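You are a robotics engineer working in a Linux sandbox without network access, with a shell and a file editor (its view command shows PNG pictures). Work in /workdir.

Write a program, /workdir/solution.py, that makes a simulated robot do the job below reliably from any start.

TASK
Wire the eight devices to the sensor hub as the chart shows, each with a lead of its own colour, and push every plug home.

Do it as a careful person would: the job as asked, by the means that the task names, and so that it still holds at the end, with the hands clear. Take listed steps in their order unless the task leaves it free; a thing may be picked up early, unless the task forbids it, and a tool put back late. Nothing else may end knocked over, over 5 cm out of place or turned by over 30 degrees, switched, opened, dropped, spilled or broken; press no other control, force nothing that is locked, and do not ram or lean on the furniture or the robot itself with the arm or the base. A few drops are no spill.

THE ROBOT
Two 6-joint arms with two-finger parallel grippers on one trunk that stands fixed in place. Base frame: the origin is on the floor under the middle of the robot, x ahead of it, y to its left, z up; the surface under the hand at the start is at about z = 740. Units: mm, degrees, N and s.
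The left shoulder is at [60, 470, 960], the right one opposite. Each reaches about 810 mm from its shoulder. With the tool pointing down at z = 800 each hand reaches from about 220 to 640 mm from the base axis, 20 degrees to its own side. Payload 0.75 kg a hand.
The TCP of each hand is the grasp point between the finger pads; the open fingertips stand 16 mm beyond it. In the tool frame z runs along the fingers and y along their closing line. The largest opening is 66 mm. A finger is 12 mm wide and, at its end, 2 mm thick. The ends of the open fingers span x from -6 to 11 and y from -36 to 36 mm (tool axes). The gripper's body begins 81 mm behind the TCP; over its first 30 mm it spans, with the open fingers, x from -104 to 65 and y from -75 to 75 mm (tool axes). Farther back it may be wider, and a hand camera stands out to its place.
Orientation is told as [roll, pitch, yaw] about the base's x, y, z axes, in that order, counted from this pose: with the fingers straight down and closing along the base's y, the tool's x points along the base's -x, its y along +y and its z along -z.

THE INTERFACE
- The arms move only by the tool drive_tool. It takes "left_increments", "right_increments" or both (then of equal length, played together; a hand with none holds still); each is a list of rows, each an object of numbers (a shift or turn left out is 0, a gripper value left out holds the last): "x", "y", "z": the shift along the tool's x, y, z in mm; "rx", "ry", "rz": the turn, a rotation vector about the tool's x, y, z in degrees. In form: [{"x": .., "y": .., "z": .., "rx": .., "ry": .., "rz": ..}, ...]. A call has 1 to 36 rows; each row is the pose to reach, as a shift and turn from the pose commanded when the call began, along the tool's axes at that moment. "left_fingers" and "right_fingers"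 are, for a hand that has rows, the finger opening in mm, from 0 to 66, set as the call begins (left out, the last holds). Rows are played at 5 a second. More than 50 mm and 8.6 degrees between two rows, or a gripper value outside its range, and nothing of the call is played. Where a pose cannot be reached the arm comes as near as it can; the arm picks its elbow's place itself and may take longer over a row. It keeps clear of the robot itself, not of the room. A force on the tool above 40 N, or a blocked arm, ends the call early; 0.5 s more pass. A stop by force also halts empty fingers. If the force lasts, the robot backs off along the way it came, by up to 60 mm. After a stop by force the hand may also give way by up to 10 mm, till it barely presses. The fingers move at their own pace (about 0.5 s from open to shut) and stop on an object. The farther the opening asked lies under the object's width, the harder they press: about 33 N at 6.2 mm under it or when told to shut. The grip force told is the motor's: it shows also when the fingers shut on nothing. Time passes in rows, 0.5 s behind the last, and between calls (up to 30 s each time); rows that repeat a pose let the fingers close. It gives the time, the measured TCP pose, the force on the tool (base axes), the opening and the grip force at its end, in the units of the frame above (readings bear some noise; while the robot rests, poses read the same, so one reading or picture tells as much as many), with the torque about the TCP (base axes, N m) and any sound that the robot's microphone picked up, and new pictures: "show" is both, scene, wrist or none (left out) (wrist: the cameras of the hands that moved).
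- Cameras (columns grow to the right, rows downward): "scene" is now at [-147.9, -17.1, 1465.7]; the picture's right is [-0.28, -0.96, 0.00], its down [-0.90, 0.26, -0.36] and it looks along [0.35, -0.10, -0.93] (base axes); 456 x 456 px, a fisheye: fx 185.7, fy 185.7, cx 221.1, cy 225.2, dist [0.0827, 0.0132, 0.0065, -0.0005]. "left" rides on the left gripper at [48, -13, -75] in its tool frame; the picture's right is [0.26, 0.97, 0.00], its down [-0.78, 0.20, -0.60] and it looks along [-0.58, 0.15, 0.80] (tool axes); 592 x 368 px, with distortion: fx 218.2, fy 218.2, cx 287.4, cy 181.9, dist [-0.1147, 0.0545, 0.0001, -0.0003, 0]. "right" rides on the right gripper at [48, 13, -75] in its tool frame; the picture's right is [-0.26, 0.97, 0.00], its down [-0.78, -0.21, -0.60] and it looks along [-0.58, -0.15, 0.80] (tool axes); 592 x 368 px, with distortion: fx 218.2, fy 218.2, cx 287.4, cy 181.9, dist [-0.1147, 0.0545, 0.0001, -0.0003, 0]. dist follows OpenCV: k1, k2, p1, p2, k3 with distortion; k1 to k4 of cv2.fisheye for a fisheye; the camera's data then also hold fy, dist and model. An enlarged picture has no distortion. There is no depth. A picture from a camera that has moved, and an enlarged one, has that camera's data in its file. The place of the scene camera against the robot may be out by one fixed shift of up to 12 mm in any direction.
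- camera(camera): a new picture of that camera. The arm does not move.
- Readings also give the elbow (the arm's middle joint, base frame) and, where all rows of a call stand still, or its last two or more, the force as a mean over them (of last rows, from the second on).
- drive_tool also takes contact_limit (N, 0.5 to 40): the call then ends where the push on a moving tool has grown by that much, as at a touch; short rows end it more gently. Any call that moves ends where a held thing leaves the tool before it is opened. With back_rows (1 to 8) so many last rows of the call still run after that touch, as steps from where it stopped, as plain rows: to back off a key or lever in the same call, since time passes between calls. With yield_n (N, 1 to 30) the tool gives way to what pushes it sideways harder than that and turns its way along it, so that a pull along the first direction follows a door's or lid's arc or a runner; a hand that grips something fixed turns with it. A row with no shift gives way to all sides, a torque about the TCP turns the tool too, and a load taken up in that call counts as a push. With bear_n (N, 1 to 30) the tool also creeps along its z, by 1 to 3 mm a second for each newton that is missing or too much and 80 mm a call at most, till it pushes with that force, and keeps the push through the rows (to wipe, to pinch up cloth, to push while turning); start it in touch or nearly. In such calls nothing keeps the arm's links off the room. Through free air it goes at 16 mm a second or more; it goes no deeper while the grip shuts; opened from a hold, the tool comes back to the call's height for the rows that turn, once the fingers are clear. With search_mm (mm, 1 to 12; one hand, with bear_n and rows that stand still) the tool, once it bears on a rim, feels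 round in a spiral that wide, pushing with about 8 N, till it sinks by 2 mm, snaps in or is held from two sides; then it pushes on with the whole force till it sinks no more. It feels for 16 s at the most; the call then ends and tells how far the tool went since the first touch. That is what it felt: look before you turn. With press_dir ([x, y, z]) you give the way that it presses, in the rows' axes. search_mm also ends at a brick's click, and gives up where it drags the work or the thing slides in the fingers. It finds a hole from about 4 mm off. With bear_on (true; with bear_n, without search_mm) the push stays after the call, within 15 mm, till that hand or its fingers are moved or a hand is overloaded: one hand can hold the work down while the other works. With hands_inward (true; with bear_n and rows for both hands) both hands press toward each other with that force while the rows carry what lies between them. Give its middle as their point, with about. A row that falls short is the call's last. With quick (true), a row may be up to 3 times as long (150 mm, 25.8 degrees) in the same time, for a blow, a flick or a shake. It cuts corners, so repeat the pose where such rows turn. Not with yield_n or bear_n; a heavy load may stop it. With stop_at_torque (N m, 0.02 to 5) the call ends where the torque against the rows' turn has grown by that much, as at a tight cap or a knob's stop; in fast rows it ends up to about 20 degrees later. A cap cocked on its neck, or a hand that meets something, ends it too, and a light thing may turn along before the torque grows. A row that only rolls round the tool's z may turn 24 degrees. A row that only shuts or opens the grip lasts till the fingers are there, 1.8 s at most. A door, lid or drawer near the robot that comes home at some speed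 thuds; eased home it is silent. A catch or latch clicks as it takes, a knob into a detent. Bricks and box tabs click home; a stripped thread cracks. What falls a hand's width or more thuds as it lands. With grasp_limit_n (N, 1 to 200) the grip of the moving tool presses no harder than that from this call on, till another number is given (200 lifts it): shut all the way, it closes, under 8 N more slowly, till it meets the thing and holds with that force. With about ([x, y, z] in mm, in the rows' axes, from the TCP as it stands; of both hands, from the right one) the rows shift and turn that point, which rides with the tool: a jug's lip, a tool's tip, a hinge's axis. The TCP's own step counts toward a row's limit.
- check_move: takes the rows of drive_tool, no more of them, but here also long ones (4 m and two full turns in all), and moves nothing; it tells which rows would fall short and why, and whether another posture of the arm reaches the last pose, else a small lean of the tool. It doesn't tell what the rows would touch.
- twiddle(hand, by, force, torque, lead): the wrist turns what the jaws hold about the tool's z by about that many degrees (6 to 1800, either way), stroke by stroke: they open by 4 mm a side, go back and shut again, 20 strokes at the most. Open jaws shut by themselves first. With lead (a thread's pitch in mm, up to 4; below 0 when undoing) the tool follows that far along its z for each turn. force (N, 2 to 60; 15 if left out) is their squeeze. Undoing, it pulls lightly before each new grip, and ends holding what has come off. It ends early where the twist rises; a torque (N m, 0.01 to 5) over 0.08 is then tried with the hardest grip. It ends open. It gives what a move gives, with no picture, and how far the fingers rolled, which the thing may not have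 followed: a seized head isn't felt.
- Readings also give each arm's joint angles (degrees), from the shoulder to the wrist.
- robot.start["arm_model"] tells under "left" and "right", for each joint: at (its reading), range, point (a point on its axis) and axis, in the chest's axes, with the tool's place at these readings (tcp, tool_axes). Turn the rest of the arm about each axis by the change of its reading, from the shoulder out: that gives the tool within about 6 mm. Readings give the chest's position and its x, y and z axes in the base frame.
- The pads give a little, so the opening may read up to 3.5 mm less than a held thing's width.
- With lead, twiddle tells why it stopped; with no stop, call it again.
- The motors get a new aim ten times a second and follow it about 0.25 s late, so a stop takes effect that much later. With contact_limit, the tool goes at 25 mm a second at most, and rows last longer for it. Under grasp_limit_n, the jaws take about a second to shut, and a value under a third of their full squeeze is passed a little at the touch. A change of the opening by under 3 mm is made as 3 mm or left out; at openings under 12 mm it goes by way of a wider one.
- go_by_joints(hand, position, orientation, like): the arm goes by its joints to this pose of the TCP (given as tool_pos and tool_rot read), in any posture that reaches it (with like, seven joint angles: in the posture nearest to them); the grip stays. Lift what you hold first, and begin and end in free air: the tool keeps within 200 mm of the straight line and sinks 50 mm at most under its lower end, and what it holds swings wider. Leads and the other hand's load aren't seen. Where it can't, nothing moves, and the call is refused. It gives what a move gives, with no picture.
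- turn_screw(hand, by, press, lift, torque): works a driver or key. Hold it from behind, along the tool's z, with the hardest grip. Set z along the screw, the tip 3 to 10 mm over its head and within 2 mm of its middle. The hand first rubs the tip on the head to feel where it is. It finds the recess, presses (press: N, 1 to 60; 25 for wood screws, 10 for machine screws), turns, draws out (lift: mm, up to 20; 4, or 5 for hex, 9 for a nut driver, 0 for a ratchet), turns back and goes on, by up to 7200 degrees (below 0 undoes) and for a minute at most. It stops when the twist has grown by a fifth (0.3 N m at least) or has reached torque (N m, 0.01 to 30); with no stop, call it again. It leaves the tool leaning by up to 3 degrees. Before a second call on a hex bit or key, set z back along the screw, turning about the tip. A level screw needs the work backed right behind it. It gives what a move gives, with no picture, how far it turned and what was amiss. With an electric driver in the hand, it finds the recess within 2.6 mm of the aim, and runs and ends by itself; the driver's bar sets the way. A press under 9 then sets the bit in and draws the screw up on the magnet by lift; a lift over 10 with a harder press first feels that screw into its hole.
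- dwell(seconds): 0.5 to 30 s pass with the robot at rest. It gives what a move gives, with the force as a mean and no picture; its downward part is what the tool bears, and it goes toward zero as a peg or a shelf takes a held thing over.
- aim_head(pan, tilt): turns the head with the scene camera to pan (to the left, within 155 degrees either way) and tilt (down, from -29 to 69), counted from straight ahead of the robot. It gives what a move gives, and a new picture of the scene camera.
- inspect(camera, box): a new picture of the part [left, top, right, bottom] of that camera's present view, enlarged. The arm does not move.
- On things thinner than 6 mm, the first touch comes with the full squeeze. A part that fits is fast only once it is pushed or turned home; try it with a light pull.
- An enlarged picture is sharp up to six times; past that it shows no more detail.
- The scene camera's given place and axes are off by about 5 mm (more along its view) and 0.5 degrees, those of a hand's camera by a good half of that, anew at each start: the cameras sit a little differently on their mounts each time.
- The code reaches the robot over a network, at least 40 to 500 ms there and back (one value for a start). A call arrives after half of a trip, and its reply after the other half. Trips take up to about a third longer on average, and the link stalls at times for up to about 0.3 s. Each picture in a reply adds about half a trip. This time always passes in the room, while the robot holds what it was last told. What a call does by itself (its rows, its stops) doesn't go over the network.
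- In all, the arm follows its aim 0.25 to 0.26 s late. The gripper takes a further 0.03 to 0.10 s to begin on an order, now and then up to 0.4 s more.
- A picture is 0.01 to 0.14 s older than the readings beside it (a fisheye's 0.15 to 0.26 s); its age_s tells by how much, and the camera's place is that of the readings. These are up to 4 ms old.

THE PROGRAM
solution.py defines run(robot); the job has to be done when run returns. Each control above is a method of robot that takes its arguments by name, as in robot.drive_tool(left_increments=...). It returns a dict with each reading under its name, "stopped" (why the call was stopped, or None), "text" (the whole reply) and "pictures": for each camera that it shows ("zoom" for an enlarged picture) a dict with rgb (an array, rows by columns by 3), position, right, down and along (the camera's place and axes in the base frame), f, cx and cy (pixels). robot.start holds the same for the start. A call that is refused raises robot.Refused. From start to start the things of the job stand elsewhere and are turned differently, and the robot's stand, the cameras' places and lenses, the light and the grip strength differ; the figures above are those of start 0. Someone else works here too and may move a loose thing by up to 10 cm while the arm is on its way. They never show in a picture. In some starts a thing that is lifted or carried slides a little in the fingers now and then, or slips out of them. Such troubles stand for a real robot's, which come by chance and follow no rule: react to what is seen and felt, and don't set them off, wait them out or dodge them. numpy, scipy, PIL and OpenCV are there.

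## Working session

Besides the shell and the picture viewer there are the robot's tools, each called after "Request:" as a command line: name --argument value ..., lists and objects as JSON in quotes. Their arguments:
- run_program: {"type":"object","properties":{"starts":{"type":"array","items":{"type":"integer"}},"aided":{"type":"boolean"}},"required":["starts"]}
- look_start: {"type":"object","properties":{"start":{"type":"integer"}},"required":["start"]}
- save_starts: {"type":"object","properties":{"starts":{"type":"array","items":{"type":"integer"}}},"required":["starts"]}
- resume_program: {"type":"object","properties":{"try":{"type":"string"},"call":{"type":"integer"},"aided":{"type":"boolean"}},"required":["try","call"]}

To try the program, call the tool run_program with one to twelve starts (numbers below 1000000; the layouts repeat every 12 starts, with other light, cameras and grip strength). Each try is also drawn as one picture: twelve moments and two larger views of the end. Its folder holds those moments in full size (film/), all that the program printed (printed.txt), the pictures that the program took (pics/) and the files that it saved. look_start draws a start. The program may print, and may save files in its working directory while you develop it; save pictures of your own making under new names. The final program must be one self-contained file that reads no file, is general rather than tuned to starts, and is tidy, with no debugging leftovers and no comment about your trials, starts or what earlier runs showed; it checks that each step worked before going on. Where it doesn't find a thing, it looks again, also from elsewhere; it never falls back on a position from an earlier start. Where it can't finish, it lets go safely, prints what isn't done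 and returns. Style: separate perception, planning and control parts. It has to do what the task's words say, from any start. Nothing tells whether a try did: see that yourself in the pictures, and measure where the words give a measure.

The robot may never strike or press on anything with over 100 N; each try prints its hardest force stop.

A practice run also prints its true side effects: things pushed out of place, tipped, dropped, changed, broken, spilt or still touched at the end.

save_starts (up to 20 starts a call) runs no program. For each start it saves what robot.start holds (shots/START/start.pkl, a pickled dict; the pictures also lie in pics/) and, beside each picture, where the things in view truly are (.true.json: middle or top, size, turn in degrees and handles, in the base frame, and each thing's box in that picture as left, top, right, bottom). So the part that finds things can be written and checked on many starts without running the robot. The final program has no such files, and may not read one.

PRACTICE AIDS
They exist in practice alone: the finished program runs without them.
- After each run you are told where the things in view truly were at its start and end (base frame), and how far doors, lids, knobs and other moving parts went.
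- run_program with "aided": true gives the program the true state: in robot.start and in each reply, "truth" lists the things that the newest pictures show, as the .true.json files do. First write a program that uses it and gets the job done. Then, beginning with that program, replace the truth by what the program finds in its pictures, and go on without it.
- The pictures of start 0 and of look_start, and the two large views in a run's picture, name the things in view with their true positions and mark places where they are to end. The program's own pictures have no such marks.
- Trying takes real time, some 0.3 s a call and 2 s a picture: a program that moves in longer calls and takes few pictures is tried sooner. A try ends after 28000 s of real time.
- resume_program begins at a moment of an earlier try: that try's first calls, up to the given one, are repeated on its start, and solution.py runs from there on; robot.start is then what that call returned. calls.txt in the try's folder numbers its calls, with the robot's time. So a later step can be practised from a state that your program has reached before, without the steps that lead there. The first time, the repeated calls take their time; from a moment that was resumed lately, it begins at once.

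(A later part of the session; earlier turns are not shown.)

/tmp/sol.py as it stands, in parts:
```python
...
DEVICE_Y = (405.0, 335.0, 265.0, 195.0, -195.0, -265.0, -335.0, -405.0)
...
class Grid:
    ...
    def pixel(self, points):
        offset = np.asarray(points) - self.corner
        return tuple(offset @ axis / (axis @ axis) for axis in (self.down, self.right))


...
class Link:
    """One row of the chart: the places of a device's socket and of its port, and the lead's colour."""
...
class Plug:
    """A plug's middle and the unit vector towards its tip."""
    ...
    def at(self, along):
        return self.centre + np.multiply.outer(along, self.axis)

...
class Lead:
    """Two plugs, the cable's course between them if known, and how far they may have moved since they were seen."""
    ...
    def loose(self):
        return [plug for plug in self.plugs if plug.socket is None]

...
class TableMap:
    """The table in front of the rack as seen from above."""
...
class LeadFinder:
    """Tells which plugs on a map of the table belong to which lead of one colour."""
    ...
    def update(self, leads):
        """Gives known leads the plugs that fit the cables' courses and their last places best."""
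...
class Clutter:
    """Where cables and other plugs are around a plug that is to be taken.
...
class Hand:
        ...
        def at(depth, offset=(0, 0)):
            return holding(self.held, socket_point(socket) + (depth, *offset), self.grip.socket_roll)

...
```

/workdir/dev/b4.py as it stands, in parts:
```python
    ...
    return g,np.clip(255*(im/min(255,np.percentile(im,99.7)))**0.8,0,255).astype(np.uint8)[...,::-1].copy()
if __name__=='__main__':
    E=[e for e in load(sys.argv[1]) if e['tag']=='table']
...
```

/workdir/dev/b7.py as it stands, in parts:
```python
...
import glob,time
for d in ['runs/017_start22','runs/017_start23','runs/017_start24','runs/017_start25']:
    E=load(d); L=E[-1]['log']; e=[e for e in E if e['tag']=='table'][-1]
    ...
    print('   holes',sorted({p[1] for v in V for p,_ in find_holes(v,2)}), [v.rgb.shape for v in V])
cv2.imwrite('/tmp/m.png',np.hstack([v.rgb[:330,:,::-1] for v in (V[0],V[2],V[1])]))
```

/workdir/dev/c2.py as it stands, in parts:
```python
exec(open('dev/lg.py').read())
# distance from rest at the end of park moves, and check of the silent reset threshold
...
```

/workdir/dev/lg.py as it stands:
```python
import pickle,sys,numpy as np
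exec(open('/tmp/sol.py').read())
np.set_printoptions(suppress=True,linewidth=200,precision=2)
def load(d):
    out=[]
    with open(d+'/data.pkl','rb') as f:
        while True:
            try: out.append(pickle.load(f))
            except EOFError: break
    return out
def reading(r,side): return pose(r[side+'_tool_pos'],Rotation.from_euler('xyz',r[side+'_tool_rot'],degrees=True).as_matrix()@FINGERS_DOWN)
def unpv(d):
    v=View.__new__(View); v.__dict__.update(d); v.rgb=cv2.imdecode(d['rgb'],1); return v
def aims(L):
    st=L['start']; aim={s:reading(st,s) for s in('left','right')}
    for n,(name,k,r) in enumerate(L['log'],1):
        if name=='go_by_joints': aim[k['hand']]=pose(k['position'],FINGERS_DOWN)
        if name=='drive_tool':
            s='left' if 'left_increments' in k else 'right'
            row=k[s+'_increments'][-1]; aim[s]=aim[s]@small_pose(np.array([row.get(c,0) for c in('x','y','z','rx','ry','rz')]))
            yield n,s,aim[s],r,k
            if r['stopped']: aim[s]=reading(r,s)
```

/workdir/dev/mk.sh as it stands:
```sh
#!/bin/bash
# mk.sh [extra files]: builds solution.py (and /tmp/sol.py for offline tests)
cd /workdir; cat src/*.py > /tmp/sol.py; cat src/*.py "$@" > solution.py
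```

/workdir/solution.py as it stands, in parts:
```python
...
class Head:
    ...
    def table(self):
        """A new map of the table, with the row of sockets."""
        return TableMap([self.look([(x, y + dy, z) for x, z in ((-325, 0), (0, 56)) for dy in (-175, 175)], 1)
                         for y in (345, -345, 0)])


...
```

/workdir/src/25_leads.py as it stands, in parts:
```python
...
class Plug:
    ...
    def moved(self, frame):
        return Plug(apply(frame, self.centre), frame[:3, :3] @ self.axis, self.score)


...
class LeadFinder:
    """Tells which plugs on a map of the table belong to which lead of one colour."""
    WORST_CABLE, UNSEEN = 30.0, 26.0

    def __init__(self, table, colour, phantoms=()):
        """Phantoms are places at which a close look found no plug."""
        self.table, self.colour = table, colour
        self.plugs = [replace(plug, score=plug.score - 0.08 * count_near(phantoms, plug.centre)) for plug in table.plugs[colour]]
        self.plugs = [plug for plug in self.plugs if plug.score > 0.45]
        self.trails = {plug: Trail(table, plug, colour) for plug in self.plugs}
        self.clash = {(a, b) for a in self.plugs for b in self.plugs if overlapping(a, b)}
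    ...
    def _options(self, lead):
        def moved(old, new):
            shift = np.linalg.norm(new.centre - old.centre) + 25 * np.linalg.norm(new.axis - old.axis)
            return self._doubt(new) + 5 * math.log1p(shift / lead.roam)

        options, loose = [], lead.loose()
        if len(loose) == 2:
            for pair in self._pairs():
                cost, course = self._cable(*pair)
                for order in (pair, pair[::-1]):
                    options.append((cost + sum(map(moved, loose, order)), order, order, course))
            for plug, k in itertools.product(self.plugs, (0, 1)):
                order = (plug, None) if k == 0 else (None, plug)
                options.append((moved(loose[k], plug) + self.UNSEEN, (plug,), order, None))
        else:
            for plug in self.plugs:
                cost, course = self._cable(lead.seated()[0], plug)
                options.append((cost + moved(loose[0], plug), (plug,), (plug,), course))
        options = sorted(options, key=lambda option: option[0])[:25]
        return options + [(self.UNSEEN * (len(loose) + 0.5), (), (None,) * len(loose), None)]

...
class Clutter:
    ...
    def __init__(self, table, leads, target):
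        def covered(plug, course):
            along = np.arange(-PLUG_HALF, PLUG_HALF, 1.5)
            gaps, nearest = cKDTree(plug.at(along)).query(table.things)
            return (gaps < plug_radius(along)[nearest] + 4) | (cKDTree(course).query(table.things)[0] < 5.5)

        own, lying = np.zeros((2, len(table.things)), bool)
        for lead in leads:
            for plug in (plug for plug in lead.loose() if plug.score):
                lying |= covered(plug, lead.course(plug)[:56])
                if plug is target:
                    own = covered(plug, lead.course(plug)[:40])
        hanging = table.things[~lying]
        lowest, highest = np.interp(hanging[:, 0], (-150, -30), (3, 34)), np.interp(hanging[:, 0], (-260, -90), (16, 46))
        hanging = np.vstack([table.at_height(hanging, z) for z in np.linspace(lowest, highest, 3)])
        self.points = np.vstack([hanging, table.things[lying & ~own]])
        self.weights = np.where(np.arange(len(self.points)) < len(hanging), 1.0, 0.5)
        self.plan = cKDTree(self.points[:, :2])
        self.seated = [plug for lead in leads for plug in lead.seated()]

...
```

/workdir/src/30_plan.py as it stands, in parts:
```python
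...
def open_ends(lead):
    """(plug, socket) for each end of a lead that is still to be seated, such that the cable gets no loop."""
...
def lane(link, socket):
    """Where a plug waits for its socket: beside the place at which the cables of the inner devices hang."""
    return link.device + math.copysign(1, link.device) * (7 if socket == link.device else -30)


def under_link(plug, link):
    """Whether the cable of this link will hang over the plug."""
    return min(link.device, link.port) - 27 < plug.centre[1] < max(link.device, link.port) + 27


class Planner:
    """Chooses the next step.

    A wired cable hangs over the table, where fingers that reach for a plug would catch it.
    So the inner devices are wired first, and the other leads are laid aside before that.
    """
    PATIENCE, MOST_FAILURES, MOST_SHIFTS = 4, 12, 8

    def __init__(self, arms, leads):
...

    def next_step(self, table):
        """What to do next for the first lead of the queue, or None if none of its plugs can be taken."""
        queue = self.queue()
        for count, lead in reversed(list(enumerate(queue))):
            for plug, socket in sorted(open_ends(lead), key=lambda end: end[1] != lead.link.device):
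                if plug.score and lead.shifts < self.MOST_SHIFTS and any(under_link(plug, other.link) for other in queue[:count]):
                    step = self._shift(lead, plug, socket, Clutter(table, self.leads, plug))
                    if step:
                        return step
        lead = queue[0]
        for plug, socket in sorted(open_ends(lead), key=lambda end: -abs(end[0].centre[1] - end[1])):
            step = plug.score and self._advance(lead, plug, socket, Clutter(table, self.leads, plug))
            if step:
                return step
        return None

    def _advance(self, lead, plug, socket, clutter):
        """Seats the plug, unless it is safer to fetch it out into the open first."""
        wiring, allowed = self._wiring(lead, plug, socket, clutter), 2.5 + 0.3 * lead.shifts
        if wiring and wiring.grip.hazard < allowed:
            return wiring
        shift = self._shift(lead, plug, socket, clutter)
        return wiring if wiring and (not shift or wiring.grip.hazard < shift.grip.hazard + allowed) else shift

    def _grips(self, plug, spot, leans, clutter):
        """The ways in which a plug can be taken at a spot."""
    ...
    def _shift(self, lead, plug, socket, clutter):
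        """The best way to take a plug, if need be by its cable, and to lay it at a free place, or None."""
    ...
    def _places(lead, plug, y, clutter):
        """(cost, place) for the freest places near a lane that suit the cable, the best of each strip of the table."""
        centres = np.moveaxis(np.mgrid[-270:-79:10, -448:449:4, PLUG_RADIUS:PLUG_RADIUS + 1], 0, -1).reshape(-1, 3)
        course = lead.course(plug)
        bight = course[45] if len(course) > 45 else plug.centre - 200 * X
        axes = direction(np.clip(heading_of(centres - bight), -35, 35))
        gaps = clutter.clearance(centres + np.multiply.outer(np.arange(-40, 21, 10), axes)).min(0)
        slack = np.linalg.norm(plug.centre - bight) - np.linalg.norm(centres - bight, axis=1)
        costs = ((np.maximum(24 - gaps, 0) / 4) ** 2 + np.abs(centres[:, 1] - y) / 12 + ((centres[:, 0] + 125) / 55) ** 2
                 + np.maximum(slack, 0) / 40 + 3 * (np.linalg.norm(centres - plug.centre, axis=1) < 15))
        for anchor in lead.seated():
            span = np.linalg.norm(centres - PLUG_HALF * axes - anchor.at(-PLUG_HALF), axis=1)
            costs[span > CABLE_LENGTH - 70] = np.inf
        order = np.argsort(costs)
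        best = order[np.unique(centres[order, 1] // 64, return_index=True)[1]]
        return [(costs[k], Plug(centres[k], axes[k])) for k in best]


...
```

```bash
cd /workdir && python - <<'EOF'
def sub(path, old, new):
    s=open(path).read(); assert s.count(old)==1,(path,old,s.count(old)); open(path,'w').write(s.replace(old,new))
p='src/30_plan.py'
s=open(p).read()
a=s.index('def under_link('); b=s.index('class Planner')
s=s[:a]+'''def intrusion(plug, lane_y, links):
    """How far a plug lies inside the stretch that the cables of these links will hang over, or short of its lane."""
    y = plug.centre[1]
    depths = [min(y - min(link.device, link.port), max(link.device, link.port) - y) + 40 for link in links]
    depths += [abs(lane_y) - y * np.sign(lane_y) for link in links if link.device * lane_y > 0]
    return max(depths + [0])


'''+s[b:]
a=s.index('    def next_step(self, table)'); b=s.index('    def _advance(')
s=s[:a]+'''    def next_step(self, table):
        """What to do next for the first lead of the queue, or None if none of its plugs can be taken."""
        queue = self.queue()
        for count in range(len(queue) - 1, 0, -1):
            step = self._make_room(queue[count], [lead.link for lead in queue[:count]], table)
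            if step:
                return step
        lead = queue[0]
        for plug, socket in sorted(open_ends(lead), key=lambda end: -abs(end[0].centre[1] - end[1])):
            step = plug.score and self._advance(lead, plug, socket, Clutter(table, self.leads, plug))
            if step:
                return step
        return None

    def _make_room(self, lead, links, table):
        """The step that lays a plug of this lead out of the way of the links, if there is need for it."""
        for plug, socket in sorted(open_ends(lead), key=lambda end: end[1] != lead.link.device):
            y = lane(lead.link, socket)
            if plug.score and lead.shifts < self.MOST_SHIFTS and intrusion(plug, y, links) > 12:
                step = self._shift(lead, plug, socket, Clutter(table, self.leads, plug))
                if step and intrusion(step.place, y, links) < intrusion(plug, y, links) - 9:
                    return step
        return None

'''+s[b:]
open(p,'w').write(s)
sub(p,"np.arange(-40, 21, 10)","np.arange(-28, 21, 8)")
sub(p,"(np.maximum(24 - gaps, 0) / 4) ** 2 + np.abs(centres[:, 1] - y) / 12","(np.maximum(21 - gaps, 0) / 3) ** 2 + np.abs(centres[:, 1] - y) / 10")
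EOF
bash dev/mk.sh; (python dev/mock2.py 0 6 > /tmp/a.txt 2>&1 & python dev/mock2.py 6 12 > /tmp/b.txt 2>&1; wait); cat /tmp/a.txt /tmp/b.txt | sed -E 's/ [LR][0-9]+\/[0-9]+\/[0-9]+ h0 c[0-9] b[0-9]+//g' | cut -c1-700
```

```text
layout 0
S377>-120,412@0; S333>-110,376@0; S-388>-120,-412@0; S-344>-130,-376@0; S281>-110,340@0; S236>-110,304@0; S-278>-100,-340@0; S-238>-110,-304@0; S164>-100,272@0; S119>-100,236@0; S-169>-90,-272@0; S-124>-90,-236@0; W195; W126; W-195; W54; W-126; W-265; W-18; W265; W-54; W-335; W18; W335; W-90; W-405; W90; W405; 8 of 8 devices are wired.
1951 386 9s

layout 1
S318>-90,336@0; S275>-90,304@0; S-278>-100,-336@0; S-235>-90,-304@0; S207>-90,272@0; S161>-90,236@0; S-184>-80,-272@43; S-163>-90,-232@0; W195; W126; W-195; W54; W-126; W-265; W-18; W265; W-54; W-335; W18; W335; W-90; W-405; W90; W405; 8 of 8 devices are wired.
1741 338 7s

layout 2
S389>-90,412@0; S344>-90,376@0; S299>-90,340@0; S248>-90,304@0; S-304>-120,-344@0; S-260>-120,-304@0; S189>-80,264@0; S146>-110,236@0; S-202>-100,-272@0; S-167>-120,-236@0; W195; W126; W-195; W54; W-126; W-265; W-18; W265; W-54; W-335; W18; W335; W90; W405; W-90; W-405; 8 of 8 devices are wired.
1843 362 8s

layout 3
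S287>-100,304@0; S-262>-130,-340@0; S-223>-130,-304@0; S203>-90,272@0; S156>-90,236@0; S-172>-100,-272@0; S-130>-90,-236@0; W195; W126; W-195; W54; W-126; W-265; W-18; W265; W-54; W-335; W18; W335; W-90; W-405; W90; W405; 8 of 8 devices are wired.
1682 326 7s

layout 4
S380>-120,412@0; S336>-110,376@0; S263>-100,340@0; S-245>-90,-344@0; S-199>-90,-304@0; S174>-110,272@0; S135>-120,236@0; S-142>-80,-272@0; S-97>-90,-232@0; W195; W126 L22/0/8 h2 c2 b35; W-195; W54; W-126; W-265; W-18; W265; W-54; W-335; W18; W335; W-90; W-405; W90; W405; 8 of 8 devices are wired.
1812 350 8s

layout 5
S-361>-120,-376@0; S356>-100,376@0; S279>-90,344@0; S233>-90,304@0; S-281>-90,-344@0; S-238>-90,-304@0; S195>-90,272@0; S150>-90,236@0; S-182>-90,-272@0; S-145>-120,-236@0; W195; W126; W-195; W54; W-126; W-265; W-18; W265; W-54; W-335; W18; W335; W90; W405; W-90; W-405; 8 of 8 devices are wired.
1848 362 8s

layout 6
S384>-120,412@0; S339>-120,376@0; S-344>-120,-412@0; S-302>-110,-376@0; S294>-130,340@0; S249>-120,304@0; S-256>-110,-340@0; S-212>-110,-304@0; S210>-110,272@0; S170>-100,236@0; S-158>-100,-272@0; S-112>-100,-236@0; W195; W126; W-195; W54; W-126; W-265; W-18; W265; W-54; W-335; W18; W335; W-90; W-405; W90; W405; 8 of 8 devices are wired.
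1975 386 9s

layout 7
S-389>-110,-412@0; S-343>-110,-376@0; S272>-90,336@0; S228>-90,304@0; S-292>-130,-340@0; S-247>-130,-304@0; S165>-100,264@0; S123>-90,236@0; S-160>-110,-272@0; S-113>-110,-236@0; W195; W126; W-195; W54; W-126; W-265; W-18; W265; W-54; W-335; W18; W335; W-90; W-405; W90; W405; 8 of 8 devices are wired.
1856 362 8s

layout 8
S300>-90,340@0; S257>-90,304@0; S-260>-90,-344@9; S-214>-90,-304@0; S189>-120,272@0; S146>-120,236@0; S-119>-80,-272@0; S-73>-90,-232@0; W195; W126; W-195; W54; W-126; W-265; W-18; W265; W-54; W-335; W18; W335; W-90; W-405; W90; W405; 8 of 8 devices are wired.
1755 338 8s

layout 9
S360>-130,372@0; S297>-120,340@0; S254>-120,304@0; S-281>-90,-340@0; S-236>-130,-304@0; S177>-90,272@0; S132>-90,236@9 L10/0/0 h3 c4 b46; S-203>-90,-272@0; S-158>-90,-236@0; W195; W126; W-195; W54; W-126; W-265; W-18; W265; W-54; W-335; W18; W335; W-90; W-405; W90; W405; 8 of 8 devices are wired.
1788 350 8s

layout 10
S-383>-130,-408@0; S380>-140,420@0; S278>-90,344@0; S242>-90,304@0; S-274>-120,-340@0; S-238>-120,-304@0; S170>-140,272@0; S122>-130,236@0; S-148>-90,-272@0; S-103>-90,-236@0; W195; W126; W-195; W54; W-126; W-265; W-18; W265; W-54; W-335; W18; W335; W90; W405; W-90; W-405; 8 of 8 devices are wired.
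1862 362 8s

layout 11
S-355>-90,-376@22; S284>-90,340@0; S254>-90,304@0; S-290>-90,-340@0; S-248>-90,-304@0; S164>-120,272@0; S120>-90,236@0; S-124>-140,-272@0; S-158>-130,-236@0; W195; W126; W-195; W54; W-126; W-265; W-18; W265; W-54; W-335; W18; W335; W-90; W-405; W90; W405; 8 of 8 devices are wired.
1787 350 8s
```

```bash
cd /workdir && cat > dev/c3.py <<'EOF'
exec(open('dev/lg.py').read())
import time
def mkleads(L): return [Lead(l['colour'],[Plug(*p) for p in l['plugs']],Link(*l['link'],l['colour']) if l['link'] else None,l['cable'],l['roam']) for l in L]
def drawmap(T,leads,target=None):
    im=np.clip(255*(T.image/min(255,np.percentile(T.image,99.7)))**0.8,0,255).astype(np.uint8)[...,::-1]; im=cv2.resize(im,None,fx=2,fy=2,interpolation=cv2.INTER_CUBIC)
    def px(p): r,c=T.grid.pixel(p); return np.round(np.stack([2*c+.5,2*r+.5],-1)).astype(np.int32)
    if target is not None:
        C=Clutter(T,leads,target)
        for p,w in zip(px(C.points),C.weights):
            if 0<=p[1]<im.shape[0] and 0<=p[0]<im.shape[1]: im[p[1],p[0]]=(0,0,255) if w==1 else (255,100,0)
    for l in leads:
        for p in l.loose():
            cv2.arrowedLine(im,*map(tuple,px(p.at(np.array([-20.,27]))).tolist()),(0,255,0) if p.score else (255,0,255),1,tipLength=.2)
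            cv2.putText(im,str(DEVICE_Y.index(l.link.device)+1),tuple(px(p.at(40.)).tolist()),0,.5,(0,255,0))
    return im
if __name__=='__main__':
    ims=[]
    for d,k in (('runs/017_start20',8),('runs/017_start23',12)):
        e=[e for e in load(d) if e['tag']=='table'][k]; t=time.time(); T=TableMap([unpv(v) for v in e['views']]); leads=mkleads(e['leads']); t1=time.time()
        for c in T.plugs: LeadFinder(T,c).update([l for l in leads if l.colour==c and l.loose()])
        print(t1-t,time.time()-t1,sorted(T.empty_sockets),len(T.things))
        ims.append(drawmap(T,leads,[p for l in leads for p in l.loose()][0]))
    cv2.imwrite('/tmp/m.png',np.vstack(ims))
EOF
python dev/c3.py
```

```text
2.4512195587158203 1.5537633895874023 [np.float64(-405.0), np.float64(-335.0), np.float64(-265.0), np.float64(-90.0), np.float64(18.0), np.float64(90.0), np.float64(195.0), np.float64(335.0), np.float64(405.0)] 10667
2.0393664836883545 1.381814956665039 [np.float64(-265.0), np.float64(-126.0), np.float64(-90.0), np.float64(18.0), np.float64(90.0), np.float64(405.0)] 10452
```

View /tmp/m.png

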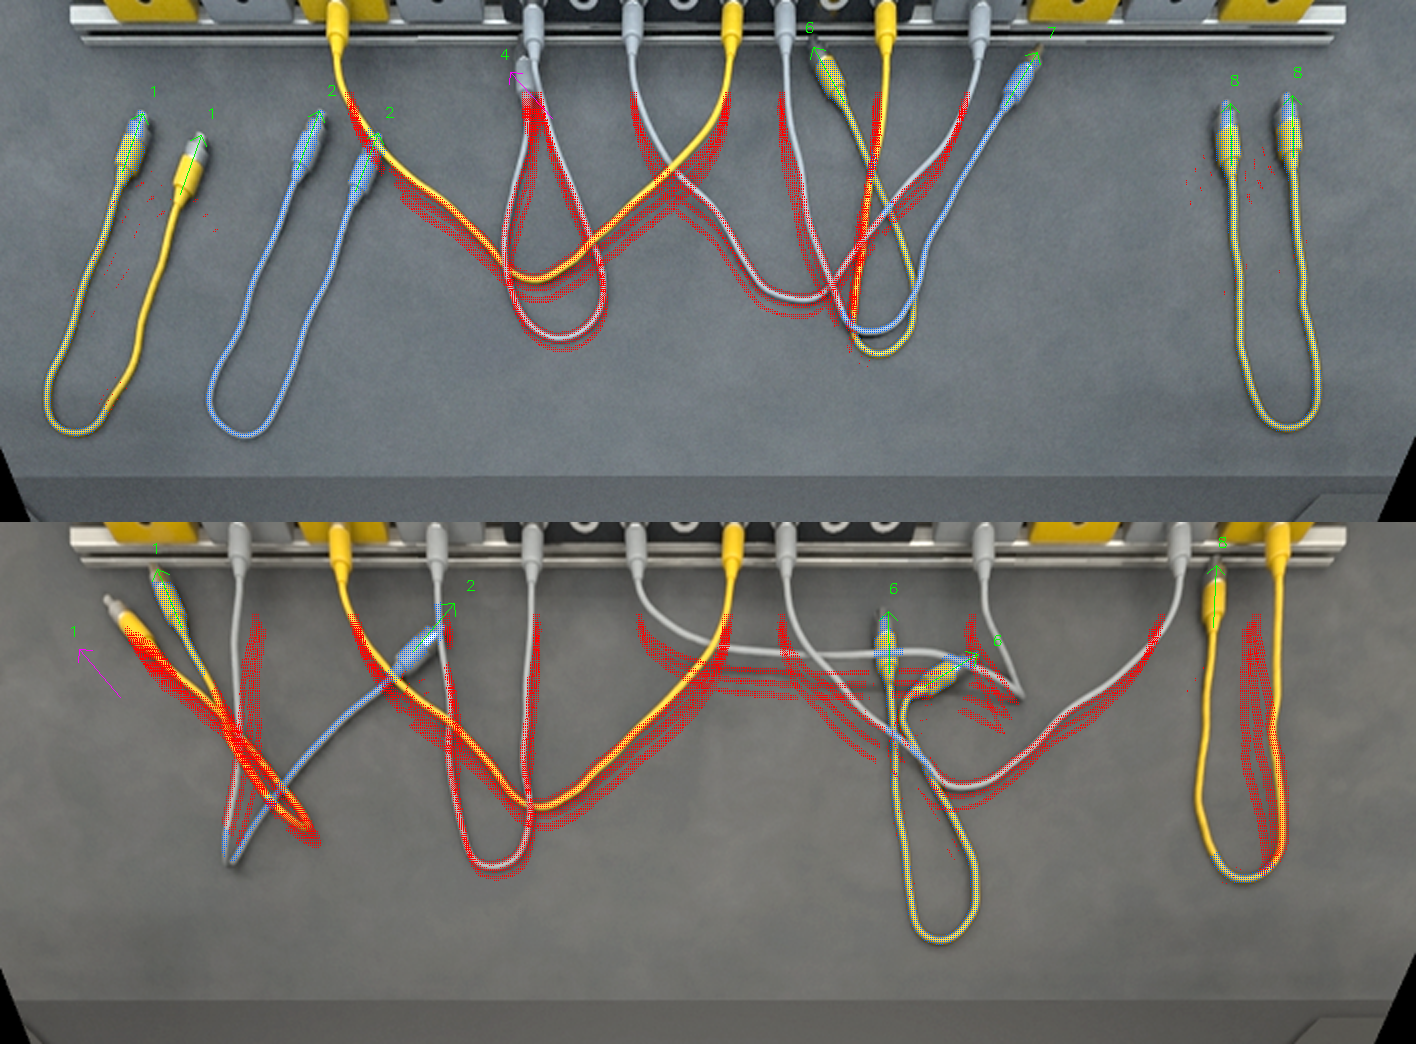

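```bash
cd /workdir && python - <<'EOF'
def sub(path, old, new):
    s=open(path).read(); assert s.count(old)==1,(path,old,s.count(old)); open(path,'w').write(s.replace(old,new))
p='src/25_leads.py'
sub(p,"        hanging = table.things[~lying]\n","""        hanging = table.things[~lying]
        hanging = hanging[cKDTree(hanging).query_ball_point(hanging, 5.0, return_length=True) > 9]
""")
sub(p,"WORST_CABLE, UNSEEN = 30.0, 26.0","WORST_CABLE, UNSEEN = 30.0, 15.0")
sub(p,"moved(loose[k], plug) + self.UNSEEN,","self.WORST_CABLE + moved(loose[k], plug) + self.UNSEEN,")
sub(p,"(self.UNSEEN * (len(loose) + 0.5), ()","(self.WORST_CABLE + self.UNSEEN * len(loose), ()")
EOF
bash dev/mk.sh; python dev/c3.py | cut -c1-50; python - <<'EOF'
import numpy as np
from scipy.spatial import cKDTree
h=np.zeros((0,3)); print(h[cKDTree(h).query_ball_point(h,5.,return_length=True)>9].shape, np.linspace(h[:,0],h[:,0],3).shape)
EOF
bash dev/mk.sh dev/rec.py; python -c "
import solution"
```

```text
2.146151065826416 1.4738523960113525 [np.float64(-
2.0942790508270264 1.4454624652862549 [np.float64(
(0, 3) (3, 0)
```

Request:
run_program --starts '[26,27,28,29,30,31,32,33]'

```text
start 26: the program ran to its end; ended at 1362 s after 892 calls; force stops 0; side effects: none; picture: runs/018_start26/film.png
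truly, at the start (base frame, mm): yellow lead middle [354.0, 316.0, 743.0]; yellow plug middle [472.0, 359.0, 747.0], turned -81.0 degrees; yellow plug middle [479.0, 313.0, 747.0], turned -80.0 degrees; grey lead middle [291.0, 185.0, 746.0]; grey plug middle [393.0, 267.0, 747.0], turned -60.0 degrees; grey plug middle [414.0, 218.0, 748.0], turned -62.0 degrees; yellow lead middle [303.0, 210.0, 745.0]; yellow plug middle [421.0, 159.0, 747.0], turned -119.0 degrees; yellow plug middle [393.0, 116.0, 747.0], turned -127.0 degrees; grey lead middle [379.0, 12.0, 743.0]; grey plug middle [471.0, 98.0, 747.0], turned -58.0 degrees; grey plug middle [495.0, 59.0, 747.0], turned -58.0 degrees; grey lead middle [315.0, -135.0, 743.0]; grey plug middle [428.0, -74.0, 747.0], turned -74.0 degrees; grey plug middle [437.0, -109.0, 747.0], turned -67.0 degrees; yellow lead middle [298.0, -206.0, 744.0]
truly, at the end (base frame, mm): yellow lead middle [443.0, 203.0, 768.0]; yellow plug middle [527.0, 374.0, 782.0], turned -87.0 degrees; yellow plug middle [528.0, 60.0, 782.0], turned -91.0 degrees; grey lead middle [445.0, 146.0, 776.0]; grey plug middle [528.0, -11.0, 782.0], turned 89.0 degrees; grey plug middle [528.0, 305.0, 782.0], turned 91.0 degrees; yellow lead middle [450.0, 90.0, 765.0]; yellow plug middle [528.0, 234.0, 782.0], turned -87.0 degrees; yellow plug middle [528.0, -47.0, 782.0], turned -93.0 degrees; grey lead middle [433.0, 80.0, 761.0]; grey plug middle [528.0, 165.0, 783.0], turned -90.0 degrees; grey plug middle [528.0, 96.0, 782.0], turned -90.0 degrees; grey lead middle [423.0, -99.0, 759.0]; grey plug middle [528.0, 24.0, 781.0], turned -89.0 degrees; grey plug middle [528.0, -225.0, 782.0], turned -90.0 degrees; yellow lead middle [407.0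, -237.0, 765.0]
Trying again: the fingers landed on something.
A plug of the yellow lead from device 6 from the left to port 8 has come out.
A plug of the yellow lead from device 6 from the left to port 8 has come out.
Trying again: a plug has turned in the fingers.
8 of 8 devices are wired.

start 27: the program ran to its end; ended at 1420 s after 768 calls; force stops 5, the hardest at 55 N; side effects: none; picture: runs/018_start27/film.png
truly, at the start (base frame, mm): yellow lead middle [373.0, 443.0, 743.0]; yellow plug middle [486.0, 389.0, 747.0], turned -126.0 degrees; yellow plug middle [460.0, 352.0, 747.0], turned -126.0 degrees; grey lead middle [363.0, 272.0, 743.0]; grey plug middle [487.0, 302.0, 747.0], turned -86.0 degrees; grey plug middle [489.0, 257.0, 747.0], turned -87.0 degrees; yellow lead middle [351.0, 176.0, 743.0]; yellow plug middle [475.0, 173.0, 747.0], turned -110.0 degrees; yellow plug middle [475.0, 126.0, 747.0], turned -103.0 degrees; grey lead middle [333.0, 22.0, 743.0]; grey plug middle [459.0, 23.0, 747.0], turned -100.0 degrees; grey plug middle [451.0, -22.0, 747.0], turned -100.0 degrees; grey lead middle [286.0, -65.0, 743.0]; grey plug middle [413.0, -70.0, 747.0], turned -102.0 degrees; grey plug middle [404.0, -115.0, 747.0], turned -102.0 degrees; yellow lead middle [358.0, -180.0, 744.0]
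truly, at the end (base frame, mm): yellow lead middle [449.0, 215.0, 771.0]; yellow plug middle [528.0, 375.0, 783.0], turned 87.0 degrees; yellow plug middle [528.0, 61.0, 783.0], turned -91.0 degrees; grey lead middle [439.0, 148.0, 766.0]; grey plug middle [528.0, 305.0, 781.0], turned -90.0 degrees; grey plug middle [528.0, -12.0, 782.0], turned -91.0 degrees; yellow lead middle [425.0, 94.0, 765.0]; yellow plug middle [528.0, 235.0, 781.0], turned -90.0 degrees; yellow plug middle [528.0, -47.0, 782.0], turned -94.0 degrees; grey lead middle [408.0, 128.0, 759.0]; grey plug middle [528.0, 165.0, 782.0], turned -90.0 degrees; grey plug middle [528.0, 96.0, 782.0], turned -90.0 degrees; grey lead middle [422.0, -100.0, 760.0]; grey plug middle [528.0, 24.0, 781.0], turned -89.0 degrees; grey plug middle [528.0, -225.0, 782.0], turned -90.0 degrees; yellow lead middle [439.0, -207.0, 770.0]
Trying again: the right arm was stopped (stopped in row 3 (right hand): the force on the tool passed its limit at 40 N (the readings are from after the stop); the commanded pose is now the measured one).
Trying again: the right arm was stopped (stopped in row 2 (right hand): the force on the tool passed its limit at 40 N (the readings are from after the stop); the commanded pose is now the measured one).
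Trying again: the right arm was stopped (stopped in row 2 (right hand): the force on the tool passed its limit at 48 N (the readings are from after the stop); the commanded pose is now the measured one).
Trying again: the right arm was stopped (stopped in row 2 (right hand): the force on the tool passed its limit at 55 N (the readings are from after the stop); the commanded pose is now the measured one).
Trying again: the fingers landed on something.
Trying again: the right arm was stopped (stopped in row 7 (right hand): the force on the tool passed its limit at 40 N (the readings are from after the stop); the commanded pose is now the measured one).
A plug of the grey lead from device 7 from the left to port 6 has come out.
8 of 8 devices are wired.

start 28: the program ran to its end; ended at 1130 s after 724 calls; force stops 1, the hardest at 41 N; side effects: none; picture: runs/018_start28/film.png
truly, at the start (base frame, mm): yellow lead middle [322.0, 289.0, 743.0]; yellow plug middle [431.0, 350.0, 747.0], turned -71.0 degrees; yellow plug middle [446.0, 306.0, 747.0], turned -71.0 degrees; grey lead middle [325.0, 264.0, 748.0]; grey plug middle [444.0, 272.0, 748.0], turned 101.0 degrees; grey plug middle [449.0, 234.0, 747.0], turned 73.0 degrees; yellow lead middle [296.0, 163.0, 743.0]; yellow plug middle [422.0, 145.0, 747.0], turned -108.0 degrees; yellow plug middle [413.0, 106.0, 747.0], turned -108.0 degrees; grey lead middle [279.0, 60.0, 743.0]; grey plug middle [404.0, 43.0, 747.0], turned -109.0 degrees; grey plug middle [389.0, -1.0, 747.0], turned -109.0 degrees; grey lead middle [351.0, -42.0, 743.0]; grey plug middle [474.0, -55.0, 747.0], turned -93.0 degrees; yellow lead middle [330.0, -122.0, 743.0]; yellow plug middle [460.0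, -128.0, 747.0], turned -103.0 degrees
truly, at the end (base frame, mm): yellow lead middle [441.0, 217.0, 772.0]; yellow plug middle [528.0, 375.0, 783.0], turned -90.0 degrees; yellow plug middle [528.0, 60.0, 782.0], turned -90.0 degrees; grey lead middle [451.0, 191.0, 746.0]; grey plug middle [490.0, 352.0, 748.0], turned 170.0 degrees; grey plug middle [483.0, 30.0, 747.0], turned 5.0 degrees; yellow lead middle [426.0, 93.0, 767.0]; yellow plug middle [528.0, 235.0, 782.0], turned -90.0 degrees; yellow plug middle [528.0, -48.0, 782.0], turned -91.0 degrees; grey lead middle [408.0, 131.0, 760.0]; grey plug middle [528.0, 165.0, 782.0], turned -90.0 degrees; grey plug middle [528.0, 96.0, 782.0], turned -90.0 degrees; grey lead middle [423.0, -105.0, 761.0]; grey plug middle [528.0, 24.0, 782.0], turned -90.0 degrees; grey plug middle [528.0, -225.0, 782.0], turned -90.0 degrees; yellow lead middle [406.0, -223.0, 758.0]
Trying again: a plug is not where it was seen.
Trying again: a plug is not where it was seen.
Trying again: the fingers landed on something.
Trying again: the fingers landed on something.
Trying again: the fingers landed on something.
Trying again: the fingers landed on something.
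Trying again: a plug is not where it was seen.
Trying again: the fingers landed on something.
Trying again: the fingers landed on something.
Trying again: the fingers landed on something.
Trying again: the left arm was stopped (stopped in row 3 (left hand): the force on the tool passed its limit at 41 N (the readings are from after the stop); the commanded pose is now the measured one).
Trying again: the fingers landed on something.
Trying again: the fingers landed on something.
Not done: the grey lead from device 2 from the left to port 4.
7 of 8 devices are wired.

start 29: the program ran to its end; ended at 1406 s after 876 calls; force stops 5, the hardest at 40 N; side effects: none; picture: runs/018_start29/film.png
truly, at the start (base frame, mm): yellow lead middle [311.0, 336.0, 743.0]; yellow plug middle [432.0, 370.0, 747.0], turned -85.0 degrees; yellow plug middle [436.0, 324.0, 747.0], turned -85.0 degrees; grey lead middle [369.0, 227.0, 743.0]; grey plug middle [495.0, 249.0, 747.0], turned -90.0 degrees; grey plug middle [495.0, 203.0, 747.0], turned -90.0 degrees; yellow lead middle [336.0, 164.0, 743.0]; yellow plug middle [466.0, 165.0, 747.0], turned -100.0 degrees; yellow plug middle [458.0, 120.0, 747.0], turned -100.0 degrees; grey lead middle [280.0, -19.0, 745.0]; grey plug middle [400.0, 31.0, 747.0], turned -73.0 degrees; grey plug middle [402.0, -16.0, 748.0], turned -79.0 degrees; grey lead middle [333.0, -58.0, 743.0]; grey plug middle [459.0, -71.0, 747.0], turned -105.0 degrees; grey plug middle [448.0, -116.0, 747.0], turned -104.0 degrees; yellow lead middle [283.0, -247.0, 745.0]
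truly, at the end (base frame, mm): yellow lead middle [320.0, 331.0, 743.0]; yellow plug middle [428.0, 381.0, 747.0], turned -77.0 degrees; yellow plug middle [448.0, 350.0, 747.0], turned -77.0 degrees; grey lead middle [345.0, 250.0, 743.0]; grey plug middle [461.0, 311.0, 747.0], turned -69.0 degrees; grey plug middle [464.0, 277.0, 747.0], turned -66.0 degrees; yellow lead middle [425.0, 95.0, 769.0]; yellow plug middle [527.0, 235.0, 783.0], turned -91.0 degrees; yellow plug middle [528.0, -47.0, 782.0], turned -92.0 degrees; grey lead middle [407.0, 133.0, 762.0]; grey plug middle [528.0, 165.0, 783.0], turned -91.0 degrees; grey plug middle [528.0, 96.0, 782.0], turned -90.0 degrees; grey lead middle [331.0, -129.0, 751.0]; grey plug middle [417.0, -209.0, 749.0], turned 56.0 degrees; grey plug middle [406.0, -222.0, 749.0], turned -89.0 degrees; yellow lead middle [394.0, -331.0, 755.0]
Trying again: a plug does not go into its socket.
Trying again: a plug is not where it was seen.
Trying again: the right arm was stopped (stopped in row 3 (right hand): the force on the tool passed its limit at 40 N (the readings are from after the stop); the commanded pose is now the measured one).
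Trying again: a plug is not where it was seen.
Trying again: the right arm was stopped (stopped in row 2 (right hand): the force on the tool passed its limit at 40 N (the readings are from after the stop); the commanded pose is now the measured one).
A plug of the grey lead from device 5 from the left to port 3 has come out.
Trying again: a plug is not where it was seen.
Trying again: the right arm was stopped (stopped in row 9 (right hand): the force on the tool passed its limit at 40 N (the readings are from after the stop); the commanded pose is now the measured one).
A plug of the yellow lead from device 6 from the left to port 8 has come out.
Trying again: the right arm was stopped (stopped in row 3 (right hand): the force on the tool passed its limit at 40 N (the readings are from after the stop); the commanded pose is now the measured one).
Trying again: a plug is not where it was seen.
Trying again: a plug is not where it was seen.
Trying again: the fingers missed a plug.
Trying again: the right arm was stopped (stopped in row 5 (right hand): the held thing left the tool; the commanded pose is now the measured one).
Trying again: a plug is not where it was seen.
Trying again: a plug is not where it was seen.
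Trying again: a plug is not where it was seen.
Trying again: the fingers landed on something.
Trying again: the fingers landed on something.
Not done: the yellow lead from device 1 from the left to port 2.
Not done: the grey lead from device 2 from the left to port 4.
Not done: the grey lead from device 5 from the left to port 3.
Not done: the yellow lead from device 6 from the left to port 8.
Not done: the grey lead from device 7 from the left to port 6.
Not done: the yellow lead from device 8 from the left to port 7.
2 of 8 devices are wired.

start 30: the program ran to its end; ended at 1340 s after 747 calls; force stops 0; side effects: none; picture: runs/018_start30/film.png
truly, at the start (base frame, mm): yellow lead middle [293.0, 362.0, 743.0]; yellow plug middle [418.0, 354.0, 747.0], turned -104.0 degrees; yellow plug middle [407.0, 309.0, 747.0], turned -104.0 degrees; grey lead middle [276.0, 226.0, 743.0]; grey plug middle [398.0, 264.0, 747.0], turned -83.0 degrees; grey plug middle [404.0, 218.0, 747.0], turned -83.0 degrees; yellow lead middle [337.0, 148.0, 744.0]; yellow plug middle [463.0, 179.0, 747.0], turned -85.0 degrees; yellow plug middle [464.0, 139.0, 747.0], turned -85.0 degrees; grey lead middle [284.0, 90.0, 745.0]; grey plug middle [402.0, 62.0, 747.0], turned -118.0 degrees; grey plug middle [390.0, 15.0, 747.0], turned -115.0 degrees; grey lead middle [346.0, -55.0, 743.0]; grey plug middle [464.0, -5.0, 747.0], turned -78.0 degrees; grey plug middle [474.0, -50.0, 747.0], turned -78.0 degrees; yellow lead middle [339.0, -149.0, 743.0]
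truly, at the end (base frame, mm): yellow lead middle [439.0, 214.0, 777.0]; yellow plug middle [528.0, 375.0, 782.0], turned -89.0 degrees; yellow plug middle [528.0, 60.0, 782.0], turned -91.0 degrees; grey lead middle [439.0, 142.0, 761.0]; grey plug middle [528.0, 305.0, 782.0], turned -89.0 degrees; grey plug middle [528.0, -12.0, 782.0], turned -91.0 degrees; yellow lead middle [433.0, 99.0, 775.0]; yellow plug middle [527.0, -47.0, 782.0], turned 87.0 degrees; yellow plug middle [529.0, 235.0, 782.0], turned 90.0 degrees; grey lead middle [431.0, 93.0, 767.0]; grey plug middle [528.0, 164.0, 782.0], turned -87.0 degrees; grey plug middle [528.0, 96.0, 782.0], turned -90.0 degrees; grey lead middle [423.0, -98.0, 759.0]; grey plug middle [528.0, 24.0, 781.0], turned -90.0 degrees; grey plug middle [528.0, -225.0, 783.0], turned -90.0 degrees; yellow lead middle [406.0, -224.0, 761.0]
Trying again: the fingers landed on something.
Trying again: the fingers landed on something.
8 of 8 devices are wired.

start 31: the program ran to its end; ended at 1109 s after 673 calls; force stops 0; side effects: none; picture: runs/018_start31/film.png
truly, at the start (base frame, mm): yellow lead middle [305.0, 363.0, 743.0]; yellow plug middle [430.0, 378.0, 747.0], turned -93.0 degrees; yellow plug middle [427.0, 332.0, 747.0], turned -93.0 degrees; grey lead middle [347.0, 257.0, 743.0]; grey plug middle [474.0, 243.0, 747.0], turned -107.0 degrees; grey plug middle [460.0, 199.0, 747.0], turned -107.0 degrees; yellow lead middle [355.0, 109.0, 744.0]; yellow plug middle [485.0, 135.0, 747.0], turned -91.0 degrees; yellow plug middle [479.0, 93.0, 747.0], turned -83.0 degrees; grey lead middle [370.0, 45.0, 744.0]; grey plug middle [494.0, 29.0, 747.0], turned -107.0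 degrees; grey lead middle [343.0, -58.0, 743.0]; grey plug middle [464.0, -102.0, 747.0], turned -99.0 degrees; yellow lead middle [295.0, -152.0, 743.0]; yellow plug middle [424.0, -142.0, 747.0], turned -96.0 degrees; yellow plug middle [419.0, -188.0, 747.0], turned -96.0 degrees
truly, at the end (base frame, mm): yellow lead middle [441.0, 217.0, 772.0]; yellow plug middle [528.0, 375.0, 783.0], turned -89.0 degrees; yellow plug middle [528.0, 60.0, 783.0], turned -91.0 degrees; grey lead middle [438.0, 145.0, 771.0]; grey plug middle [528.0, 305.0, 782.0], turned -90.0 degrees; grey plug middle [528.0, -12.0, 782.0], turned -90.0 degrees; yellow lead middle [430.0, 93.0, 766.0]; yellow plug middle [528.0, 235.0, 782.0], turned -89.0 degrees; yellow plug middle [528.0, -48.0, 782.0], turned -91.0 degrees; grey lead middle [431.0, 88.0, 769.0]; grey plug middle [528.0, 165.0, 782.0], turned -90.0 degrees; grey plug middle [528.0, 96.0, 782.0], turned -90.0 degrees; grey lead middle [422.0, -100.0, 761.0]; grey plug middle [528.0, 24.0, 782.0], turned -90.0 degrees; grey plug middle [528.0, -225.0, 782.0], turned -90.0 degrees; yellow lead middle [406.0, -224.0, 759.0]
8 of 8 devices are wired.

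start 32: the program ran to its end; ended at 1125 s after 706 calls; force stops 9, the hardest at 66 N; side effects: none; picture: runs/018_start32/film.png
truly, at the start (base frame, mm): yellow lead middle [339.0, 422.0, 743.0]; yellow plug middle [463.0, 401.0, 747.0], turned -110.0 degrees; yellow plug middle [447.0, 358.0, 747.0], turned -110.0 degrees; grey lead middle [340.0, 296.0, 743.0]; grey plug middle [465.0, 269.0, 747.0], turned -112.0 degrees; grey plug middle [448.0, 227.0, 747.0], turned -112.0 degrees; yellow lead middle [281.0, 171.0, 743.0]; yellow plug middle [410.0, 159.0, 747.0], turned -105.0 degrees; yellow plug middle [398.0, 115.0, 747.0], turned -105.0 degrees; grey lead middle [369.0, 114.0, 744.0]; grey plug middle [482.0, 65.0, 747.0], turned -123.0 degrees; grey lead middle [273.0, -27.0, 743.0]; grey plug middle [401.0, -31.0, 747.0], turned -102.0 degrees; grey plug middle [391.0, -76.0, 747.0], turned -102.0 degrees; yellow lead middle [358.0, -152.0, 743.0]; yellow plug middle [478.0, -103.0, 747.0], turned -78.0 degrees
truly, at the end (base frame, mm): yellow lead middle [441.0, 217.0, 771.0]; yellow plug middle [528.0, 375.0, 783.0], turned -90.0 degrees; yellow plug middle [528.0, 61.0, 783.0], turned -91.0 degrees; grey lead middle [438.0, 146.0, 767.0]; grey plug middle [528.0, 305.0, 780.0], turned -90.0 degrees; grey plug middle [528.0, -11.0, 783.0], turned -90.0 degrees; yellow lead middle [426.0, 95.0, 763.0]; yellow plug middle [528.0, 235.0, 782.0], turned -90.0 degrees; yellow plug middle [528.0, -47.0, 782.0], turned -93.0 degrees; grey lead middle [409.0, 120.0, 760.0]; grey plug middle [528.0, 165.0, 782.0], turned -90.0 degrees; grey plug middle [528.0, 96.0, 783.0], turned -90.0 degrees; grey lead middle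 [422.0, -100.0, 761.0]; grey plug middle [528.0, 24.0, 782.0], turned -90.0 degrees; grey plug middle [528.0, -225.0, 782.0], turned -90.0 degrees; yellow lead middle [407.0, -226.0, 760.0]
Trying again: the right arm was stopped (stopped in row 2 (right hand): the force on the tool passed its limit at 48 N (the readings are from after the stop); the commanded pose is now the measured one).
Trying again: the right arm was stopped (stopped in row 2 (right hand): the force on the tool passed its limit at 40 N (the readings are from after the stop); the commanded pose is now the measured one).
Trying again: the right arm was stopped (stopped in row 2 (right hand): the force on the tool passed its limit at 49 N (the readings are from after the stop); the commanded pose is now the measured one).
Trying again: the right arm was stopped (stopped in row 3 (right hand): the force on the tool passed its limit at 41 N (the readings are from after the stop); the commanded pose is now the measured one).
Trying again: the right arm was stopped (stopped in row 2 (right hand): the force on the tool passed its limit at 56 N (the readings are from after the stop); the commanded pose is now the measured one).
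Trying again: the right arm was stopped (stopped in row 2 (right hand): the force on the tool passed its limit at 55 N (the readings are from after the stop); the commanded pose is now the measured one).
Trying again: the right arm was stopped (stopped in row 2 (right hand): the force on the tool passed its limit at 47 N (the readings are from after the stop); the commanded pose is now the measured one).
Trying again: the right arm was stopped (stopped in row 2 (right hand): the force on the tool passed its limit at 66 N (the readings are from after the stop); the commanded pose is now the measured one).
Trying again: the right arm was stopped (stopped in row 2 (right hand): the force on the tool passed its limit at 51 N (the readings are from after the stop); the commanded pose is now the measured one).
8 of 8 devices are wired.

start 33: the program ran to its end; ended at 1119 s after 727 calls; force stops 1, the hardest at 49 N; side effects: none; picture: runs/018_start33/film.png
truly, at the start (base frame, mm): yellow lead middle [279.0, 369.0, 745.0]; yellow plug middle [409.0, 372.0, 747.0], turned -100.0 degrees; yellow plug middle [393.0, 328.0, 747.0], turned -97.0 degrees; grey lead middle [290.0, 298.0, 744.0]; grey plug middle [411.0, 267.0, 747.0], turned -114.0 degrees; grey plug middle [397.0, 223.0, 747.0], turned -115.0 degrees; yellow lead middle [293.0, 85.0, 743.0]; yellow plug middle [407.0, 147.0, 747.0], turned -71.0 degrees; yellow plug middle [421.0, 105.0, 747.0], turned -71.0 degrees; grey lead middle [372.0, 104.0, 749.0]; grey plug middle [496.0, 101.0, 747.0], turned -102.0 degrees; grey plug middle [486.0, 56.0, 747.0], turned -103.0 degrees; grey lead middle [338.0, -149.0, 743.0]; grey plug middle [442.0, -76.0, 747.0], turned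 -64.0 degrees; grey plug middle [462.0, -117.0, 747.0], turned -64.0 degrees; yellow lead middle [342.0, -227.0, 743.0]
truly, at the end (base frame, mm): yellow lead middle [407.0, 247.0, 749.0]; yellow plug middle [438.0, 370.0, 747.0], turned -22.0 degrees; yellow plug middle [453.0, 357.0, 747.0], turned -11.0 degrees; grey lead middle [437.0, 148.0, 771.0]; grey plug middle [528.0, 305.0, 782.0], turned -90.0 degrees; grey plug middle [528.0, -11.0, 782.0], turned -93.0 degrees; yellow lead middle [426.0, 97.0, 770.0]; yellow plug middle [527.0, -47.0, 782.0], turned 87.0 degrees; yellow plug middle [528.0, 235.0, 782.0], turned 91.0 degrees; grey lead middle [409.0, 134.0, 764.0]; grey plug middle [528.0, 165.0, 782.0], turned -91.0 degrees; grey plug middle [528.0, 96.0, 782.0], turned -90.0 degrees; grey lead middle [354.0, -193.0, 745.0]; grey plug middle [473.0, -141.0, 747.0], turned -67.0 degrees; yellow lead middle [365.0, -230.0, 743.0]; yellow plug middle [474.0, -168.0, 747.0], turned -76.0 degrees
Trying again: the left arm was stopped (stopped in row 2 (left hand): the force on the tool passed its limit at 49 N (the readings are from after the stop); the commanded pose is now the measured one).
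Trying again: the fingers landed on something.
Trying again: the fingers landed on something.
Trying again: the fingers landed on something.
Trying again: the fingers landed on something.
Trying again: the fingers landed on something.
Trying again: the fingers landed on something.
Trying again: a plug is not where it was seen.
Trying again: the fingers landed on something.
Trying again: the fingers landed on something.
Trying again: a plug is not where it was seen.
Trying again: a plug is not where it was seen.
Trying again: the fingers landed on something.
Trying again: a plug is not where it was seen.
Trying again: a plug is not where it was seen.
Trying again: the fingers missed a plug.
Trying again: the fingers landed on something.
Trying again: the fingers landed on something.
Trying again: the fingers landed on something.
Trying again: the fingers landed on something.
Trying again: the fingers landed on something.
Trying again: the fingers landed on something.
Trying again: the fingers landed on something.
Not done: the yellow lead from device 1 from the left to port 2.
Not done: the grey lead from device 5 from the left to port 3.
Not done: the yellow lead from device 6 from the left to port 8.
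Not done: the grey lead from device 7 from the left to port 6.
4 of 8 devices are wired.
```

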